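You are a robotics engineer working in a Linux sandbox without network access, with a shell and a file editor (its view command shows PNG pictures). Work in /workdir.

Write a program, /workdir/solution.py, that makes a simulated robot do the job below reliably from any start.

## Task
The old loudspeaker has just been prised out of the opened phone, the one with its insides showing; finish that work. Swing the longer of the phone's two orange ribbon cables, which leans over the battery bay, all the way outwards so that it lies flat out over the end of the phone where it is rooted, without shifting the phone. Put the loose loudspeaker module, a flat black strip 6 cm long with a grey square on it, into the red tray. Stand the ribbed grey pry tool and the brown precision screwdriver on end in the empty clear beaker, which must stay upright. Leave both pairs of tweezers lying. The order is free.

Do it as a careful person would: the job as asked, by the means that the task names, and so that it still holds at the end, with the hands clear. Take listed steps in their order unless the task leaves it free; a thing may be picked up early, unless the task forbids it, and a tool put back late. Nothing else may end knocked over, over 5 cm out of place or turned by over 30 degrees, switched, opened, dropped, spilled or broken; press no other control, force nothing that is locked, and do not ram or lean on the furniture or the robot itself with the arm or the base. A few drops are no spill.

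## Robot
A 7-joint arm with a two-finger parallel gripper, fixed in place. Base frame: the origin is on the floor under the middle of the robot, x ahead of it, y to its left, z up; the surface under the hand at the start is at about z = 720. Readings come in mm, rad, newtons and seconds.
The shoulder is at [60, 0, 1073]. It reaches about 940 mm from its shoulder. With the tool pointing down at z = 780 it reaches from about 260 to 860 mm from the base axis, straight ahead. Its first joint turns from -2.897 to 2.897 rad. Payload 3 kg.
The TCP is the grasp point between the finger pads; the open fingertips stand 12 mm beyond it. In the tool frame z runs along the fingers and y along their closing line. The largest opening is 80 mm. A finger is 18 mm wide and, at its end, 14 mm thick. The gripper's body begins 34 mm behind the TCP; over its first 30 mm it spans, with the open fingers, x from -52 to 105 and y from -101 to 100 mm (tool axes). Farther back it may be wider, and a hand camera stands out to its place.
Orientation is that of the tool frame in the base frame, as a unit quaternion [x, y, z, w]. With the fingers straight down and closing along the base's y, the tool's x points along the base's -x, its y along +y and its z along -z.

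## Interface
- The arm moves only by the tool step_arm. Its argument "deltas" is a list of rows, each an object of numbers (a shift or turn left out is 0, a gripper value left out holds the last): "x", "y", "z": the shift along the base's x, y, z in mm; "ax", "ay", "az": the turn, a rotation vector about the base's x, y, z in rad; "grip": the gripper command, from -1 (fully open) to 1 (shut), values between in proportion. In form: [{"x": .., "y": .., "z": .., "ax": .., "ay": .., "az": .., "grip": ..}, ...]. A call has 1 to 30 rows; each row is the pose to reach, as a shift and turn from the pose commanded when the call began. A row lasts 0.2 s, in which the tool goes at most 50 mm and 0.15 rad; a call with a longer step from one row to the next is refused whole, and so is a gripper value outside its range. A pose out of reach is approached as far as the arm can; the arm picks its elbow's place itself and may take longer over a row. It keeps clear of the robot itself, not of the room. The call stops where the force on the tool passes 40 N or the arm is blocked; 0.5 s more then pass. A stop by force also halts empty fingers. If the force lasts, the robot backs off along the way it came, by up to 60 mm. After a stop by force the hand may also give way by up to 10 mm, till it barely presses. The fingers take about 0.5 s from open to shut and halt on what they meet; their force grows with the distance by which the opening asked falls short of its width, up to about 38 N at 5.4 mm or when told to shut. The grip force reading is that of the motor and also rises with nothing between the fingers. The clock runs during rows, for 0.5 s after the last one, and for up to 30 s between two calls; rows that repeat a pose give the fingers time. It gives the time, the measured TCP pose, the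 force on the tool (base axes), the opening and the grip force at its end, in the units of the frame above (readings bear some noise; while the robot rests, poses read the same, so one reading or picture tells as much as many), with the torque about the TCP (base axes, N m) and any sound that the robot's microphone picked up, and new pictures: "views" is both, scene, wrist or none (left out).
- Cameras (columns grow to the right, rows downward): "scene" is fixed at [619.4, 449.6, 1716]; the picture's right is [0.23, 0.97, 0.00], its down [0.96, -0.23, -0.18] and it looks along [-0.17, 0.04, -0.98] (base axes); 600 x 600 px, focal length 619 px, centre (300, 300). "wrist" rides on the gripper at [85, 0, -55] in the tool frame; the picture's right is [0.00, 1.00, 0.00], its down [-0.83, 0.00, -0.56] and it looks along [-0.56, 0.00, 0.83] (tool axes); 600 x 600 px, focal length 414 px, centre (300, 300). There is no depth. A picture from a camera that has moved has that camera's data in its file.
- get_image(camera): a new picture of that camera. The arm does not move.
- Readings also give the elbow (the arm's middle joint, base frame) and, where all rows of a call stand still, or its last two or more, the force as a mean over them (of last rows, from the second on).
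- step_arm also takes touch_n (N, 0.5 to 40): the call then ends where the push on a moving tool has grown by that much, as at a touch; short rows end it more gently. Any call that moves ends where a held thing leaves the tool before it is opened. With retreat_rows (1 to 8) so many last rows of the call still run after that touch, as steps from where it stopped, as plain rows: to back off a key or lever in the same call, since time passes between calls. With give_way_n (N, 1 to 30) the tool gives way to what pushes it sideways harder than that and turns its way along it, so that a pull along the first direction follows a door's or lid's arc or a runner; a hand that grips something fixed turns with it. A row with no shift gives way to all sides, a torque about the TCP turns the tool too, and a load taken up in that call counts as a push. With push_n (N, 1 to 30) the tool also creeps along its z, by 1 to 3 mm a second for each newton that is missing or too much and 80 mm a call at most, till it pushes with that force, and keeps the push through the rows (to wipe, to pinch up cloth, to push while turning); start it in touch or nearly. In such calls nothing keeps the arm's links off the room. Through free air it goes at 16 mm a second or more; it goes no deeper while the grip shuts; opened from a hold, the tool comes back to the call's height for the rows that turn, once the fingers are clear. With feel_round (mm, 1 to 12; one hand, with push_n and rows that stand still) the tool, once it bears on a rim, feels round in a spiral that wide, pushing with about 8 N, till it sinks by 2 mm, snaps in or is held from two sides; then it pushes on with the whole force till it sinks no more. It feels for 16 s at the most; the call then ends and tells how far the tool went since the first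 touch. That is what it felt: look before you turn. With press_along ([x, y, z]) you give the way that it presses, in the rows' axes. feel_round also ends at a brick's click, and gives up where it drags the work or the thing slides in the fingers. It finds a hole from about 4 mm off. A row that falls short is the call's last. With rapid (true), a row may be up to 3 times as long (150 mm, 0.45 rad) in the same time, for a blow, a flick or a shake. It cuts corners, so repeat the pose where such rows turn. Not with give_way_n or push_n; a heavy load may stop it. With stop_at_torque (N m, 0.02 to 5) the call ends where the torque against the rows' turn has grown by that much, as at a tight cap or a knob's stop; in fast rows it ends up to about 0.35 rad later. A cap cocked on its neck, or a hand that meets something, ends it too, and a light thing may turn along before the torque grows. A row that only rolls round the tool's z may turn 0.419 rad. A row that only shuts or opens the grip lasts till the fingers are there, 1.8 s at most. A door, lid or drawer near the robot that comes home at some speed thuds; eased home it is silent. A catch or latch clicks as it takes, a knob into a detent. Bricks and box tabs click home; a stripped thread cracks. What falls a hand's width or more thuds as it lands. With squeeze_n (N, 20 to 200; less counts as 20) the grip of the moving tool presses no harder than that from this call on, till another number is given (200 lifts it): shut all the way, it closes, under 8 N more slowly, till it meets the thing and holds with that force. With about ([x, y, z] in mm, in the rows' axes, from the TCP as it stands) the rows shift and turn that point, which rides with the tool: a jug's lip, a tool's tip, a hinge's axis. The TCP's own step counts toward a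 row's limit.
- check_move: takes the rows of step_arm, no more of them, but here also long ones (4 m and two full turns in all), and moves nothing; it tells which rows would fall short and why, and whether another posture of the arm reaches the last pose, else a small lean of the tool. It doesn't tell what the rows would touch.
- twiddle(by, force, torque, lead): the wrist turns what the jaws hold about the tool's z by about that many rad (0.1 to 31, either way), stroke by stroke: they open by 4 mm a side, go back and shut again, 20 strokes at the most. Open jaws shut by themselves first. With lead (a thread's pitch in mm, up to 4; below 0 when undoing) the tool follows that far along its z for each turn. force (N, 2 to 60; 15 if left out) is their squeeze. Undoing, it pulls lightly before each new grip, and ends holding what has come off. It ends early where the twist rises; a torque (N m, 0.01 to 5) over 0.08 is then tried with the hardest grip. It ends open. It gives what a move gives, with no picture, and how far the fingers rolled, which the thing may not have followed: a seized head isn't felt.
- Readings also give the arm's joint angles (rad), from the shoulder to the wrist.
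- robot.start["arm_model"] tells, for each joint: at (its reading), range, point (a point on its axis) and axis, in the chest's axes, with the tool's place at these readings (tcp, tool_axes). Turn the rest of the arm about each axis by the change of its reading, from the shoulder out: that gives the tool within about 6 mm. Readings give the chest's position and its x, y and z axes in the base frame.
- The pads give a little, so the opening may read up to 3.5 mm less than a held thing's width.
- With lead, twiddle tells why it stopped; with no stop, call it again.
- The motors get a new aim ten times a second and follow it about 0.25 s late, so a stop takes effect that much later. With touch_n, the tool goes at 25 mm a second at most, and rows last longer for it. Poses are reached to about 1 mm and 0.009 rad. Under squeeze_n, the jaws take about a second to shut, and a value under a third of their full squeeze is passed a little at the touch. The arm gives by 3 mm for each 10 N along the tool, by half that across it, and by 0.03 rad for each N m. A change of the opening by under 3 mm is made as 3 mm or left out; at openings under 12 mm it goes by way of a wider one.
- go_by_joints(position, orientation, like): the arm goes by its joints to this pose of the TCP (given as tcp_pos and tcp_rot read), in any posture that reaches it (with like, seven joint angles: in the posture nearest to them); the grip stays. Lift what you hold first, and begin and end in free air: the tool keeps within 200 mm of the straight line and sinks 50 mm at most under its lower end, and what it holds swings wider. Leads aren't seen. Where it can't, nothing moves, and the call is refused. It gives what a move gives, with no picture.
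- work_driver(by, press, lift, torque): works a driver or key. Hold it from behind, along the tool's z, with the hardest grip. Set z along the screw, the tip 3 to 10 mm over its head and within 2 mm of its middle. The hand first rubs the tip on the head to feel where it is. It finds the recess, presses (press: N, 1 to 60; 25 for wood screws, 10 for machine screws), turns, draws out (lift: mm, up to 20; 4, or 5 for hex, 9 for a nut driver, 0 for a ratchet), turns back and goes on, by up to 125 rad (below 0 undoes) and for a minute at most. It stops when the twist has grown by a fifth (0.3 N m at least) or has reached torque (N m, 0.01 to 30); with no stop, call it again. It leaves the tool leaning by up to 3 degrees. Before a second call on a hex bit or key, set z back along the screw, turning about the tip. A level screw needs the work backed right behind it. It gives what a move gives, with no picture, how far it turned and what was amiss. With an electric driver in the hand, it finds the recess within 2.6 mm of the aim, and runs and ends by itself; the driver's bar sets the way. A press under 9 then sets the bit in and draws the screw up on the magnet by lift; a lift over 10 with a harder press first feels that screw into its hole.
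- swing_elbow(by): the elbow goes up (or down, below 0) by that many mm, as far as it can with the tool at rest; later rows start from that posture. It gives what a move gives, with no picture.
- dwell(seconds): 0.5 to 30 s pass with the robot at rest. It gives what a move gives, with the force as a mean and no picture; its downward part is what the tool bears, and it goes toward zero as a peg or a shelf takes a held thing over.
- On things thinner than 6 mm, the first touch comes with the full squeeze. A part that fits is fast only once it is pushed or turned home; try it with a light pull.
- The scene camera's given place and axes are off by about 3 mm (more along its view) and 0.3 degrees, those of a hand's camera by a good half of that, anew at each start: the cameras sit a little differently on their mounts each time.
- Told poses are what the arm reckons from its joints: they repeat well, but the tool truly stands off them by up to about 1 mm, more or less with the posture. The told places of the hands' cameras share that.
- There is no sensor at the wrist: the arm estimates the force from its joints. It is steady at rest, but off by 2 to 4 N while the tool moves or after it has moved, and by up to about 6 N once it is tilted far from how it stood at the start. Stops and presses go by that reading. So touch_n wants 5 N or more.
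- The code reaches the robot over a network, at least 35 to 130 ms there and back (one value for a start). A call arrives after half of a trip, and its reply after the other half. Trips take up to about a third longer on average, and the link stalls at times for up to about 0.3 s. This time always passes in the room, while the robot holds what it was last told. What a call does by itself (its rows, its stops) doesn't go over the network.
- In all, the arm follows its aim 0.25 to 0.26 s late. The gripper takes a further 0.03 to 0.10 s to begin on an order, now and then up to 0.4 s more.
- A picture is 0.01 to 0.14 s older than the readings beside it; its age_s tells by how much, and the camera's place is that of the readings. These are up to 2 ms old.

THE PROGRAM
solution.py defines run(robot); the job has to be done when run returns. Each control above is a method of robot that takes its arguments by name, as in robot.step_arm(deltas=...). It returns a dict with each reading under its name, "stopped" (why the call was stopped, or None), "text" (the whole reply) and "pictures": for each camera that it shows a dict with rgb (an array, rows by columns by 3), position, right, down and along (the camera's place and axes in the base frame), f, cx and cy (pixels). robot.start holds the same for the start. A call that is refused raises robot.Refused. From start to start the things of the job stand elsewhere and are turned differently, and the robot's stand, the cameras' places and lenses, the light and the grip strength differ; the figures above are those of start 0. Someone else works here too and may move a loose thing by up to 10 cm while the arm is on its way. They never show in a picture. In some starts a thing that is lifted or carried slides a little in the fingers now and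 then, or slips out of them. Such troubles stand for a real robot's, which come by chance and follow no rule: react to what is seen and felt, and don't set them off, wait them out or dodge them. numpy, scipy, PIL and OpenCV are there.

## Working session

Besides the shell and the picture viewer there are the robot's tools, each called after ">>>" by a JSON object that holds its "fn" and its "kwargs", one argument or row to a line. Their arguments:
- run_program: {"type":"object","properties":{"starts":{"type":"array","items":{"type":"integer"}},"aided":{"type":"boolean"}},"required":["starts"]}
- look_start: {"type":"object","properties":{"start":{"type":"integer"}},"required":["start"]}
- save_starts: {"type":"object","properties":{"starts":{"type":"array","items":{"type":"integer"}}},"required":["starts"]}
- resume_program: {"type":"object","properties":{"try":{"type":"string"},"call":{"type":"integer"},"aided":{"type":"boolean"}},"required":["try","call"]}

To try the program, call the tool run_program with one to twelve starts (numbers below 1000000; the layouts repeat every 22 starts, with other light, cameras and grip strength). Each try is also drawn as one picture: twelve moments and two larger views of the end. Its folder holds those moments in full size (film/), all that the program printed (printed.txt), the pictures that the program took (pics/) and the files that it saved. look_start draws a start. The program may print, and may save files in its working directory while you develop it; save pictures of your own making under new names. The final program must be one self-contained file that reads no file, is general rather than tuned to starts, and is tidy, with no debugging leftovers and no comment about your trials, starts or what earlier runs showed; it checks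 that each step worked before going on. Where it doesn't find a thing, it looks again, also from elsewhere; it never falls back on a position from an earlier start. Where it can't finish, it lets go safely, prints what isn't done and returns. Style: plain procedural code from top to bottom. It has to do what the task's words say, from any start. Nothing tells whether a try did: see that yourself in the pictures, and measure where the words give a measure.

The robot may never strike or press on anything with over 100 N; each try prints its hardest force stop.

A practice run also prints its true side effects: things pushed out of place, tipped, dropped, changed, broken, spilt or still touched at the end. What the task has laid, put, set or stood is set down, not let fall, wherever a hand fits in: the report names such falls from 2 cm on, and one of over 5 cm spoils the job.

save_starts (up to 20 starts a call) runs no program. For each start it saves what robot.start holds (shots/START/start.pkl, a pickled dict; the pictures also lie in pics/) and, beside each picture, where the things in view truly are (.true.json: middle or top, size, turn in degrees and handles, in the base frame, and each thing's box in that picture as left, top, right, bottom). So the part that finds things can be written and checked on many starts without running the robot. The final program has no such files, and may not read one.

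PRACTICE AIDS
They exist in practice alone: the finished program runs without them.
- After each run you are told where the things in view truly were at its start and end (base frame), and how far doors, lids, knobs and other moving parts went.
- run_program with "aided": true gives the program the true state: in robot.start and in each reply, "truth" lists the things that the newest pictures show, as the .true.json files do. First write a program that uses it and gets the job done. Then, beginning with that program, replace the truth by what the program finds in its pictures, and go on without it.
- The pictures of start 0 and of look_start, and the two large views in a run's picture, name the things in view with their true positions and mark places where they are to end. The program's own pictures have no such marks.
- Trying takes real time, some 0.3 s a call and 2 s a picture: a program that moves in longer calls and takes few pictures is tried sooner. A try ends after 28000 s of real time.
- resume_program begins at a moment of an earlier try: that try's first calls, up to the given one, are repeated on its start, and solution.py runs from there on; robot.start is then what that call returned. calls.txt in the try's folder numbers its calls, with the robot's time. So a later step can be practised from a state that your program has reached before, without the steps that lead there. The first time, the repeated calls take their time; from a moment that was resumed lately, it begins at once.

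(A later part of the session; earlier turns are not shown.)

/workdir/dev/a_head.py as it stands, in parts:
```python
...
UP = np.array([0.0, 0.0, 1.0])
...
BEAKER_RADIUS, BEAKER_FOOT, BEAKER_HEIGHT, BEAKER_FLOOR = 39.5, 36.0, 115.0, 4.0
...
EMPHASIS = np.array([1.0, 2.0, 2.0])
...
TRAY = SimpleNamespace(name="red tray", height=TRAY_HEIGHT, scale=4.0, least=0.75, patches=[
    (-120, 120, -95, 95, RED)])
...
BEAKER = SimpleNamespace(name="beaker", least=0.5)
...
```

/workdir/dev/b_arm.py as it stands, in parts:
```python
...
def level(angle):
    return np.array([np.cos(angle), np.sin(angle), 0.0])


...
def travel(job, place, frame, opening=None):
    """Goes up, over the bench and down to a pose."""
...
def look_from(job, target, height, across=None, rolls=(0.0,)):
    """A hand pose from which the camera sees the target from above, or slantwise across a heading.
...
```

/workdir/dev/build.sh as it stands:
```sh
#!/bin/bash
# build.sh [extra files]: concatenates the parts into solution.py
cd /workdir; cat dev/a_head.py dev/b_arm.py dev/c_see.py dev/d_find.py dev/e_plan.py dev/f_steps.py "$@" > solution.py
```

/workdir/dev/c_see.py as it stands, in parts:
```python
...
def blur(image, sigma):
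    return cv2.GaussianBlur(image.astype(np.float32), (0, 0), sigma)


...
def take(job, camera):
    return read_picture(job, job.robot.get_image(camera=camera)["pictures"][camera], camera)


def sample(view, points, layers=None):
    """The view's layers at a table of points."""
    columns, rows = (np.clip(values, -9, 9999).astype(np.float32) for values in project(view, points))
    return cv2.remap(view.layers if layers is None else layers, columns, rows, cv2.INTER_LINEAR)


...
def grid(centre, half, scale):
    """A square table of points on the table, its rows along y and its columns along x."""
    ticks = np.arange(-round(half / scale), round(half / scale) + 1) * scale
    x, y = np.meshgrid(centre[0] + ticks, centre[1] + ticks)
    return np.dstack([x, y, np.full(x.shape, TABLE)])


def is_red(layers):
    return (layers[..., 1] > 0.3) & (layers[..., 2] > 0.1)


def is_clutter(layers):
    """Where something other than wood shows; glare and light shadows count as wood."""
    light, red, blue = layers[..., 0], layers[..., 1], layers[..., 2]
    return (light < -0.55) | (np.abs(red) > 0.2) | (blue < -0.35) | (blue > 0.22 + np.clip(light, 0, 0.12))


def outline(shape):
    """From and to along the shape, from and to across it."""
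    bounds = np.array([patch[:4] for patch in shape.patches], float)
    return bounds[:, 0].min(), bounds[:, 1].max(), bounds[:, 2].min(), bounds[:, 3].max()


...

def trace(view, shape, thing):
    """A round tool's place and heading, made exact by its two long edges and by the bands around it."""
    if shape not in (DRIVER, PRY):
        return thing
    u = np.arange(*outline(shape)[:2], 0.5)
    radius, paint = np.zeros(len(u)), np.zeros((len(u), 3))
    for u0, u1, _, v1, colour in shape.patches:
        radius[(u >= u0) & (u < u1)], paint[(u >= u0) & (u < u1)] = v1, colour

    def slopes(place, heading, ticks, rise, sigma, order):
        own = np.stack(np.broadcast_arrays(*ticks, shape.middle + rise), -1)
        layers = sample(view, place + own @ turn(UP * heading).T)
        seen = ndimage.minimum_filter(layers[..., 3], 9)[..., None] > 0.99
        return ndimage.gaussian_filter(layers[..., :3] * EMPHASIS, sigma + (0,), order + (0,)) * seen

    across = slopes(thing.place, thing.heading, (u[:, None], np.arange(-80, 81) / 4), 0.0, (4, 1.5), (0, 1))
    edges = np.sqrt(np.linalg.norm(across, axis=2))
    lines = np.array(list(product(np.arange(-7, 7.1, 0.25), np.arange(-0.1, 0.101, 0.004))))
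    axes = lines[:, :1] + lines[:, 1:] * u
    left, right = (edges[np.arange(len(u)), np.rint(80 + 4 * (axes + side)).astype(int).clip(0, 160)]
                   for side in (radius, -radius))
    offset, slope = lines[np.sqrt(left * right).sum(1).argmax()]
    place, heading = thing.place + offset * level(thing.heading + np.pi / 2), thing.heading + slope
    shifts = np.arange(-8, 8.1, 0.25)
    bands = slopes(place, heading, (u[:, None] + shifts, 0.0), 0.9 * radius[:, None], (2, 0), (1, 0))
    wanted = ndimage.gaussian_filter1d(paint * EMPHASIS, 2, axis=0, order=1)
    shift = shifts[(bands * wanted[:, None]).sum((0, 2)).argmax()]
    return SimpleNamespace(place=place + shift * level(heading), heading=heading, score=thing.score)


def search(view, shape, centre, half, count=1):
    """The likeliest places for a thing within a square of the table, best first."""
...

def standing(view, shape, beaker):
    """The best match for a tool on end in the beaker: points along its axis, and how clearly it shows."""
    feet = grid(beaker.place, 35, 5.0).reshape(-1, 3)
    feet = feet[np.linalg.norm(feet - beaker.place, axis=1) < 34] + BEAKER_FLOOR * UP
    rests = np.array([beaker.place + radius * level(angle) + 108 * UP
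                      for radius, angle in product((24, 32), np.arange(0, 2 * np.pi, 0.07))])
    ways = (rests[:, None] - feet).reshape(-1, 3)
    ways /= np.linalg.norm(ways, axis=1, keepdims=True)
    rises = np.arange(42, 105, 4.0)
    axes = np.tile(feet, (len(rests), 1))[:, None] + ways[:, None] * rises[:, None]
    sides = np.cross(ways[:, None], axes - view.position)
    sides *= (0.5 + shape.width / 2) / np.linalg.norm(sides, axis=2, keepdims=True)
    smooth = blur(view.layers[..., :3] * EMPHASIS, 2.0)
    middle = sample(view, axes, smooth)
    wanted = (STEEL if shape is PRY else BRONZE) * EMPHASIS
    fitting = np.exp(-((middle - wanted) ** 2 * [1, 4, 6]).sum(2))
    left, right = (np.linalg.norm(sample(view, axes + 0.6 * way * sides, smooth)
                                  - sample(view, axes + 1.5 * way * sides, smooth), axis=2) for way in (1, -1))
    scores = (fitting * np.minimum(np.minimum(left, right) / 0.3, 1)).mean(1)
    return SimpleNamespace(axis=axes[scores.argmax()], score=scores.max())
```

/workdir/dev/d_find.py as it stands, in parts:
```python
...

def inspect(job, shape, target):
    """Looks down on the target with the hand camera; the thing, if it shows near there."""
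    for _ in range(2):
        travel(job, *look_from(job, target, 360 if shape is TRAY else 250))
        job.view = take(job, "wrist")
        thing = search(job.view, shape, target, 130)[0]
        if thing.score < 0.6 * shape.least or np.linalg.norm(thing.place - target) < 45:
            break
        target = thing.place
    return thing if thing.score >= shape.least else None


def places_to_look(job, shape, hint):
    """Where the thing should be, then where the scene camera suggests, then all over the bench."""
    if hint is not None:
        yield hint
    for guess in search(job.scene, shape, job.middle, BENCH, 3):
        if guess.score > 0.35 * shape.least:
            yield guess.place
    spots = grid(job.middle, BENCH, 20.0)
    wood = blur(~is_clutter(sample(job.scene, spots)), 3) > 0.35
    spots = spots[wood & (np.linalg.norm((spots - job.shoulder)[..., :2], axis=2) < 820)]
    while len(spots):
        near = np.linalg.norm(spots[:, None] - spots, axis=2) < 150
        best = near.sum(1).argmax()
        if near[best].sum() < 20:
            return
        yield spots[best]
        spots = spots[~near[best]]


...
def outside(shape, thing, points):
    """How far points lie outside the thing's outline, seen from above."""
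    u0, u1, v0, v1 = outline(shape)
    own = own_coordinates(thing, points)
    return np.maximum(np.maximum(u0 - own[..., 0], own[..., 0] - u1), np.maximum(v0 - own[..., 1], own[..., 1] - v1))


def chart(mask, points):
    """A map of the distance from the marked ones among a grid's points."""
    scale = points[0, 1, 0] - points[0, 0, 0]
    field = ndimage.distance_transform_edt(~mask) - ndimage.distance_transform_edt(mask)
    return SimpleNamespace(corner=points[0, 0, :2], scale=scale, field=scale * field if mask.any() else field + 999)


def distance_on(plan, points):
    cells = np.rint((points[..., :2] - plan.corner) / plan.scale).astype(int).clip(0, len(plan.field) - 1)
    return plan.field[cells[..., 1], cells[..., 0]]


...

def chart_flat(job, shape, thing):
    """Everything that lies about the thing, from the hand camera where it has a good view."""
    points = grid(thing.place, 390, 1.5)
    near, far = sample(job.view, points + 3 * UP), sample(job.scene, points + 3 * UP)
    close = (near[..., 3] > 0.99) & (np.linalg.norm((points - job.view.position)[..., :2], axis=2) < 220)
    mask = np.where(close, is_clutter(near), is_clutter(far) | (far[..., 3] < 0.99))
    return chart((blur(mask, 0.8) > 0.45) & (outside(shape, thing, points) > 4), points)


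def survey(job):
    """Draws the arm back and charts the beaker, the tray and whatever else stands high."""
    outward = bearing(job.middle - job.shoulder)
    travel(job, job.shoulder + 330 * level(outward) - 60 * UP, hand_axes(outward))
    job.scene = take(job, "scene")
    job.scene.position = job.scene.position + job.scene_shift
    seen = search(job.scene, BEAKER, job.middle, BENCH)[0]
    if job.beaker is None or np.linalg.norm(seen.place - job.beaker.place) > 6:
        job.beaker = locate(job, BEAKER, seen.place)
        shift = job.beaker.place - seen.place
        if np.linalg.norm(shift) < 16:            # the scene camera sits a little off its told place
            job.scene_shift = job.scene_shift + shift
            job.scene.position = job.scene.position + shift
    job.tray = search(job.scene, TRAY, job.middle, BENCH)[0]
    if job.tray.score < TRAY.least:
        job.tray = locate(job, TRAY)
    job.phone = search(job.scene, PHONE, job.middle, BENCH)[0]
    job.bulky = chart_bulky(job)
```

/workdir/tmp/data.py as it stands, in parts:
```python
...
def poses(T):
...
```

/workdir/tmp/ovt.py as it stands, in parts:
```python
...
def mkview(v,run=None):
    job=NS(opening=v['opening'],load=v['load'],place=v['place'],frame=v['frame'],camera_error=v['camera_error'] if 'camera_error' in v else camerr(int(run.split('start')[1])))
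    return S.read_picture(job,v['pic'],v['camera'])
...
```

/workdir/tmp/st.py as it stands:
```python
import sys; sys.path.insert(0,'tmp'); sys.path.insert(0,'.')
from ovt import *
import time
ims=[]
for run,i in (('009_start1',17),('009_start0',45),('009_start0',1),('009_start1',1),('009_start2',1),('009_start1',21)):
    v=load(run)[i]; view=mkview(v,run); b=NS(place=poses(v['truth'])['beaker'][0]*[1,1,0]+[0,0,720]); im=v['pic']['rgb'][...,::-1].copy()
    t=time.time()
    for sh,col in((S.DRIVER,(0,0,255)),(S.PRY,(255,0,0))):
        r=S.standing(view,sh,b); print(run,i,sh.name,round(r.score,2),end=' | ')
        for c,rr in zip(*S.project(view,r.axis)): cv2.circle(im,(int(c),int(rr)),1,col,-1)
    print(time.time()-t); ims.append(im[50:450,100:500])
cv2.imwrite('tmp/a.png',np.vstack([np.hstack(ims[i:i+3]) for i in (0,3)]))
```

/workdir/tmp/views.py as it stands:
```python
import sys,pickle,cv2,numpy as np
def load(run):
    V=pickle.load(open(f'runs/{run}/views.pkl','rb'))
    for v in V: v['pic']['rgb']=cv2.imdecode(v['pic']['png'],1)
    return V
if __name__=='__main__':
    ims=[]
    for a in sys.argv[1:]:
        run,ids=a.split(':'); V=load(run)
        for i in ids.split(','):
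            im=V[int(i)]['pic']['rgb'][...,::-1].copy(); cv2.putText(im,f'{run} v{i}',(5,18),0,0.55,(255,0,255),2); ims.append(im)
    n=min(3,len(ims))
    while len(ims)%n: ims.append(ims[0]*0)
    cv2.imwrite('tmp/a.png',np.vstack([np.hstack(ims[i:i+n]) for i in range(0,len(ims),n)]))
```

View /workdir/tmp/a.png

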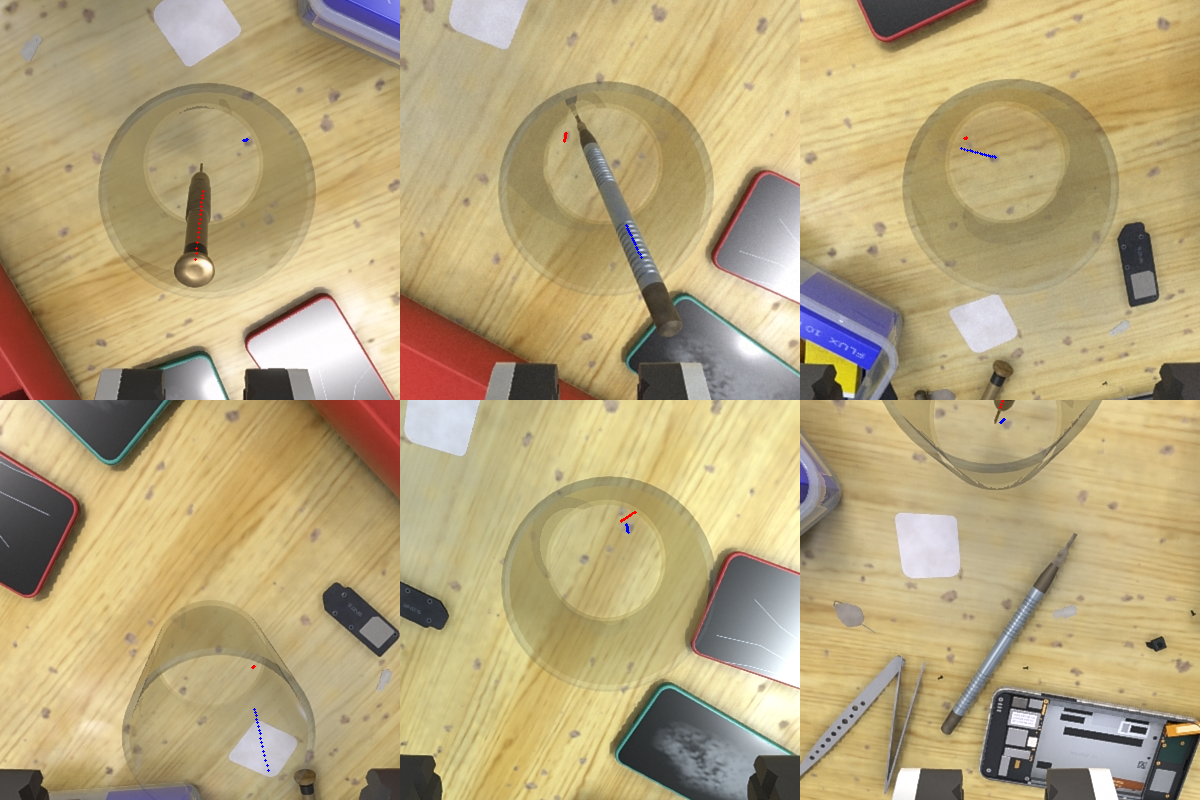

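```bash
cd /workdir && python3 - <<'EOF'
p='dev/c_see.py'; s=open(p).read()
s=s.replace('''def trace(view, shape, thing):''','''def profile(shape, spacing):
    """Places along a round tool, with its radius and colour there."""
    u = np.arange(*outline(shape)[:2], spacing)
    radius, paint = np.zeros(len(u)), np.zeros((len(u), 3))
    for u0, u1, _, v1, colour in shape.patches:
        radius[(u >= u0) & (u < u1)], paint[(u >= u0) & (u < u1)] = v1, colour
    return u, radius, paint * EMPHASIS


def trace(view, shape, thing):''')
s=s.replace('''    u = np.arange(*outline(shape)[:2], 0.5)
    radius, paint = np.zeros(len(u)), np.zeros((len(u), 3))
    for u0, u1, _, v1, colour in shape.patches:
        radius[(u >= u0) & (u < u1)], paint[(u >= u0) & (u < u1)] = v1, colour

    def slopes''','''    u, radius, paint = profile(shape, 0.5)

    def slopes''').replace("gaussian_filter1d(paint * EMPHASIS, 2","gaussian_filter1d(paint, 2")
i=s.index('def standing')
s=s[:i]+'''def standing(view, shape, beaker):
    """The best match for a tool on end in the beaker: points along its axis, and how clearly it shows."""
    u, radius, paint = profile(shape, 4.0)
    feet = grid(beaker.place, 35, 5.0).reshape(-1, 3)
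    feet = feet[np.linalg.norm(feet - beaker.place, axis=1) < 34] + BEAKER_FLOOR * UP
    rests = np.array([beaker.place + reach * level(angle) + 108 * UP
                      for reach, angle in product((26, 33), np.arange(0, 2 * np.pi, 0.07))])
    ways = (rests[:, None] - feet).reshape(-1, 1, 3)
    ways /= np.linalg.norm(ways, axis=2, keepdims=True)
    axes = np.tile(feet, (len(rests), 1))[:, None] + ways * (outline(shape)[1] - u[:, None])
    sights = (axes - view.position) / np.linalg.norm(axes - view.position, axis=2, keepdims=True)
    sides = np.cross(ways, sights)
    sideways = np.linalg.norm(sides, axis=2, keepdims=True) + 1e-6
    smooth = blur(view.layers[..., :3] * EMPHASIS, 1.5)
    middle = sample(view, axes, smooth)
    fitting = np.exp(-((middle - paint) ** 2 * [0.7, 3, 5]).sum(2))
    left, right = (np.linalg.norm(sample(view, axes + sides / sideways * way * 0.6 * radius[:, None], smooth)
                                  - sample(view, axes + sides / sideways * way * (radius[:, None] + 2), smooth), axis=2)
                   for way in (1, -1))
    evidence = fitting * np.minimum(np.minimum(left, right) / 0.4, 1) * np.minimum(sideways[..., 0] / 0.3, 1)
    scores = evidence[:, radius > 3].mean(1)
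    return SimpleNamespace(axis=axes[scores.argmax()], score=scores.max())
'''
open(p,'w').write(s)
EOF
dev/build.sh && python3 tmp/st.py
```

```text
009_start1 17 screwdriver 0.6 | 009_start1 17 pry tool 0.09 | 1.586768388748169
009_start0 45 screwdriver 0.41 | 009_start0 45 pry tool 0.84 | 1.435227632522583
009_start0 1 screwdriver 0.18 | 009_start0 1 pry tool 0.08 | 1.5432498455047607
009_start1 1 screwdriver 0.24 | 009_start1 1 pry tool 0.22 | 1.4870901107788086
009_start2 1 screwdriver 0.17 | 009_start2 1 pry tool 0.1 | 1.5153706073760986
009_start1 21 screwdriver 0.46 | 009_start1 21 pry tool 0.08 | 1.709151268005371
```

```bash
cd /workdir && python3 - <<'EOF'
p='dev/d_find.py'; s=open(p).read()
i=s.index('def inspect'); j=s.index('def places_to_look')
s=s[:i]+'''def look(job, target, height, **options):
    """Takes a picture of the target with the hand camera; False if the arm can't get there."""
    pose = look_from(job, target, height, **options)
    if pose:
        travel(job, *pose)
        job.view = take(job, "wrist")
    return bool(pose)


def inspect(job, shape, target):
    """Looks down on the target with the hand camera; the thing, if it shows near there."""
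    rolls = (-0.36, 0.36) if shape is BEAKER and job.width else (0.0,)
    for _ in range(2):
        if not look(job, target, 360 if shape is TRAY else 250, rolls=rolls):
            return None
        thing = search(job.view, shape, target, 130)[0]
        miss = np.linalg.norm(thing.place - target)
        if thing.score < 0.6 * shape.least or miss < 45:
            break
        target = thing.place
    return trace(job.view, shape, thing) if thing.score >= shape.least * (0.7 if miss < 6 else 1) else None


'''+s[j:]
i=s.index('def chart_flat'); j=s.index('def survey')
s=s[:i]+'''def chart_flat(job, shape, thing):
    """Everything that lies about the thing, from the hand camera where it has a good view."""
    points = grid(thing.place, 390, 1.5)
    near, far = sample(job.view, points + 3 * UP), sample(job.scene, points + 3 * UP)
    close = (near[..., 3] > 0.99) & (np.linalg.norm((points - job.view.position)[..., :2], axis=2) < 240)
    layers = np.where(close[..., None], near, far)
    mask = blur((is_clutter(layers) & ~is_red(layers)) | (layers[..., 3] < 0.99), 0.8) > 0.45
    light = blur(job.view.layers[..., 0], 0.7)
    specks = cv2.morphologyEx(light, cv2.MORPH_BLACKHAT, np.ones((11, 11), np.uint8)) > 0.75
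    specks = sample(job.view, points + UP, cv2.dilate(specks.astype(np.float32), np.ones((5, 5), np.uint8))) > 0.5
    away = outside(shape, thing, points) > 4
    return chart((mask | ndimage.binary_dilation(specks & close & ~mask & away)) & away, points)


'''+s[j:]
open(p,'w').write(s)
EOF
dev/build.sh; cat > tmp/fl.py <<'EOF'
import sys; sys.path.insert(0,'tmp'); sys.path.insert(0,'.')
from ovt import *
ims=[]
for run,i,j,k in eval(sys.argv[1]):
    V=load(run); v=V[i]; view=mkview(v,run); sh={'driver':S.DRIVER,'pry':S.PRY,'speaker':S.SPEAKER}[k]
    P=poses(v['truth'])[k]; t=NS(place=P[0]*[1,1,0]+[0,0,720],heading=P[1])
    job=NS(view=view,scene=mkview(V[j],run)); c=S.chart_flat(job,sh,t)
    pts=S.grid(t.place,200,0.66); im=S.sample(view,pts,v['pic']['rgb'])[...,::-1].copy(); sc=S.sample(job.scene,pts,V[j]['pic']['rgb'])[...,::-1]; im[im.sum(2)==0]=sc[im.sum(2)==0]
    m=(S.distance_on(c,pts)<0).astype(np.uint8); cv2.drawContours(im,cv2.findContours(m,cv2.RETR_LIST,cv2.CHAIN_APPROX_NONE)[0],-1,(255,0,255),1); ims.append(im)
cv2.imwrite('tmp/a.png',np.vstack([np.hstack(ims[i:i+3]) for i in range(0,len(ims),3)]))
EOF
python3 tmp/fl.py "[('009_start1',11,10,'driver'),('009_start1',21,18,'pry'),('009_start0',11,10,'driver'),('009_start2',15,14,'driver'),('009_start2',39,35,'pry'),('009_start0',6,5,'speaker')]" && echo ok
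```

```text
ok
```

View /workdir/tmp/a.png

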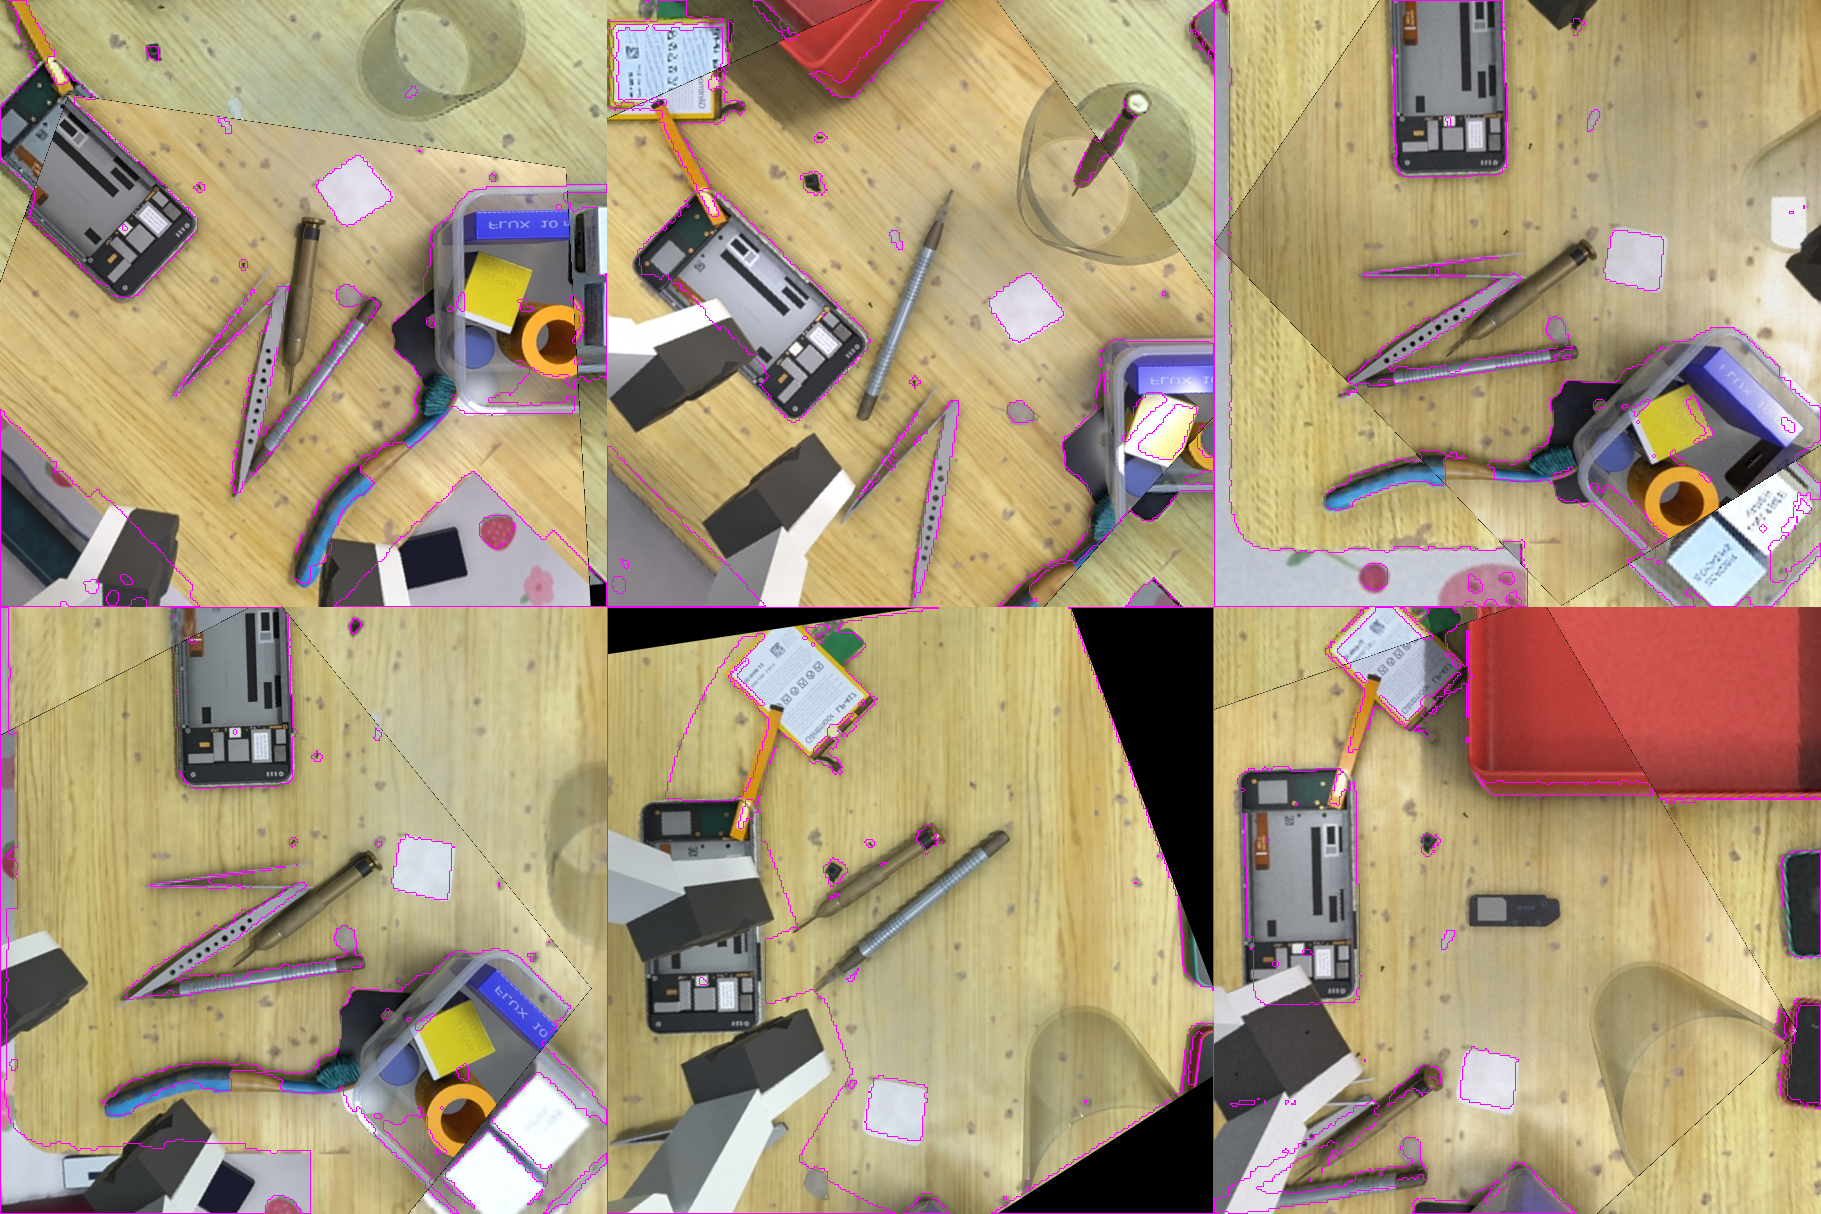

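```bash
cd /workdir && sed -i 's/cv2.MORPH_BLACKHAT, np.ones((11, 11), np.uint8)) > 0.75/cv2.MORPH_BLACKHAT, np.ones((27, 27), np.uint8)) > 0.56/' dev/d_find.py && dev/build.sh && python3 tmp/fl.py "[('009_start1',11,10,'driver'),('009_start1',21,18,'pry'),('009_start0',11,10,'driver'),('009_start2',15,14,'driver'),('009_start2',39,35,'pry'),('009_start0',6,5,'speaker')]" && python3 -c "
import cv2; a=cv2.imread('/workdir/tmp/a.png'); cv2.imwrite('/workdir/tmp/a.png',cv2.resize(a,None,fx=.8,fy=.8,interpolation=cv2.INTER_AREA))"
```

```text
(no output)
```

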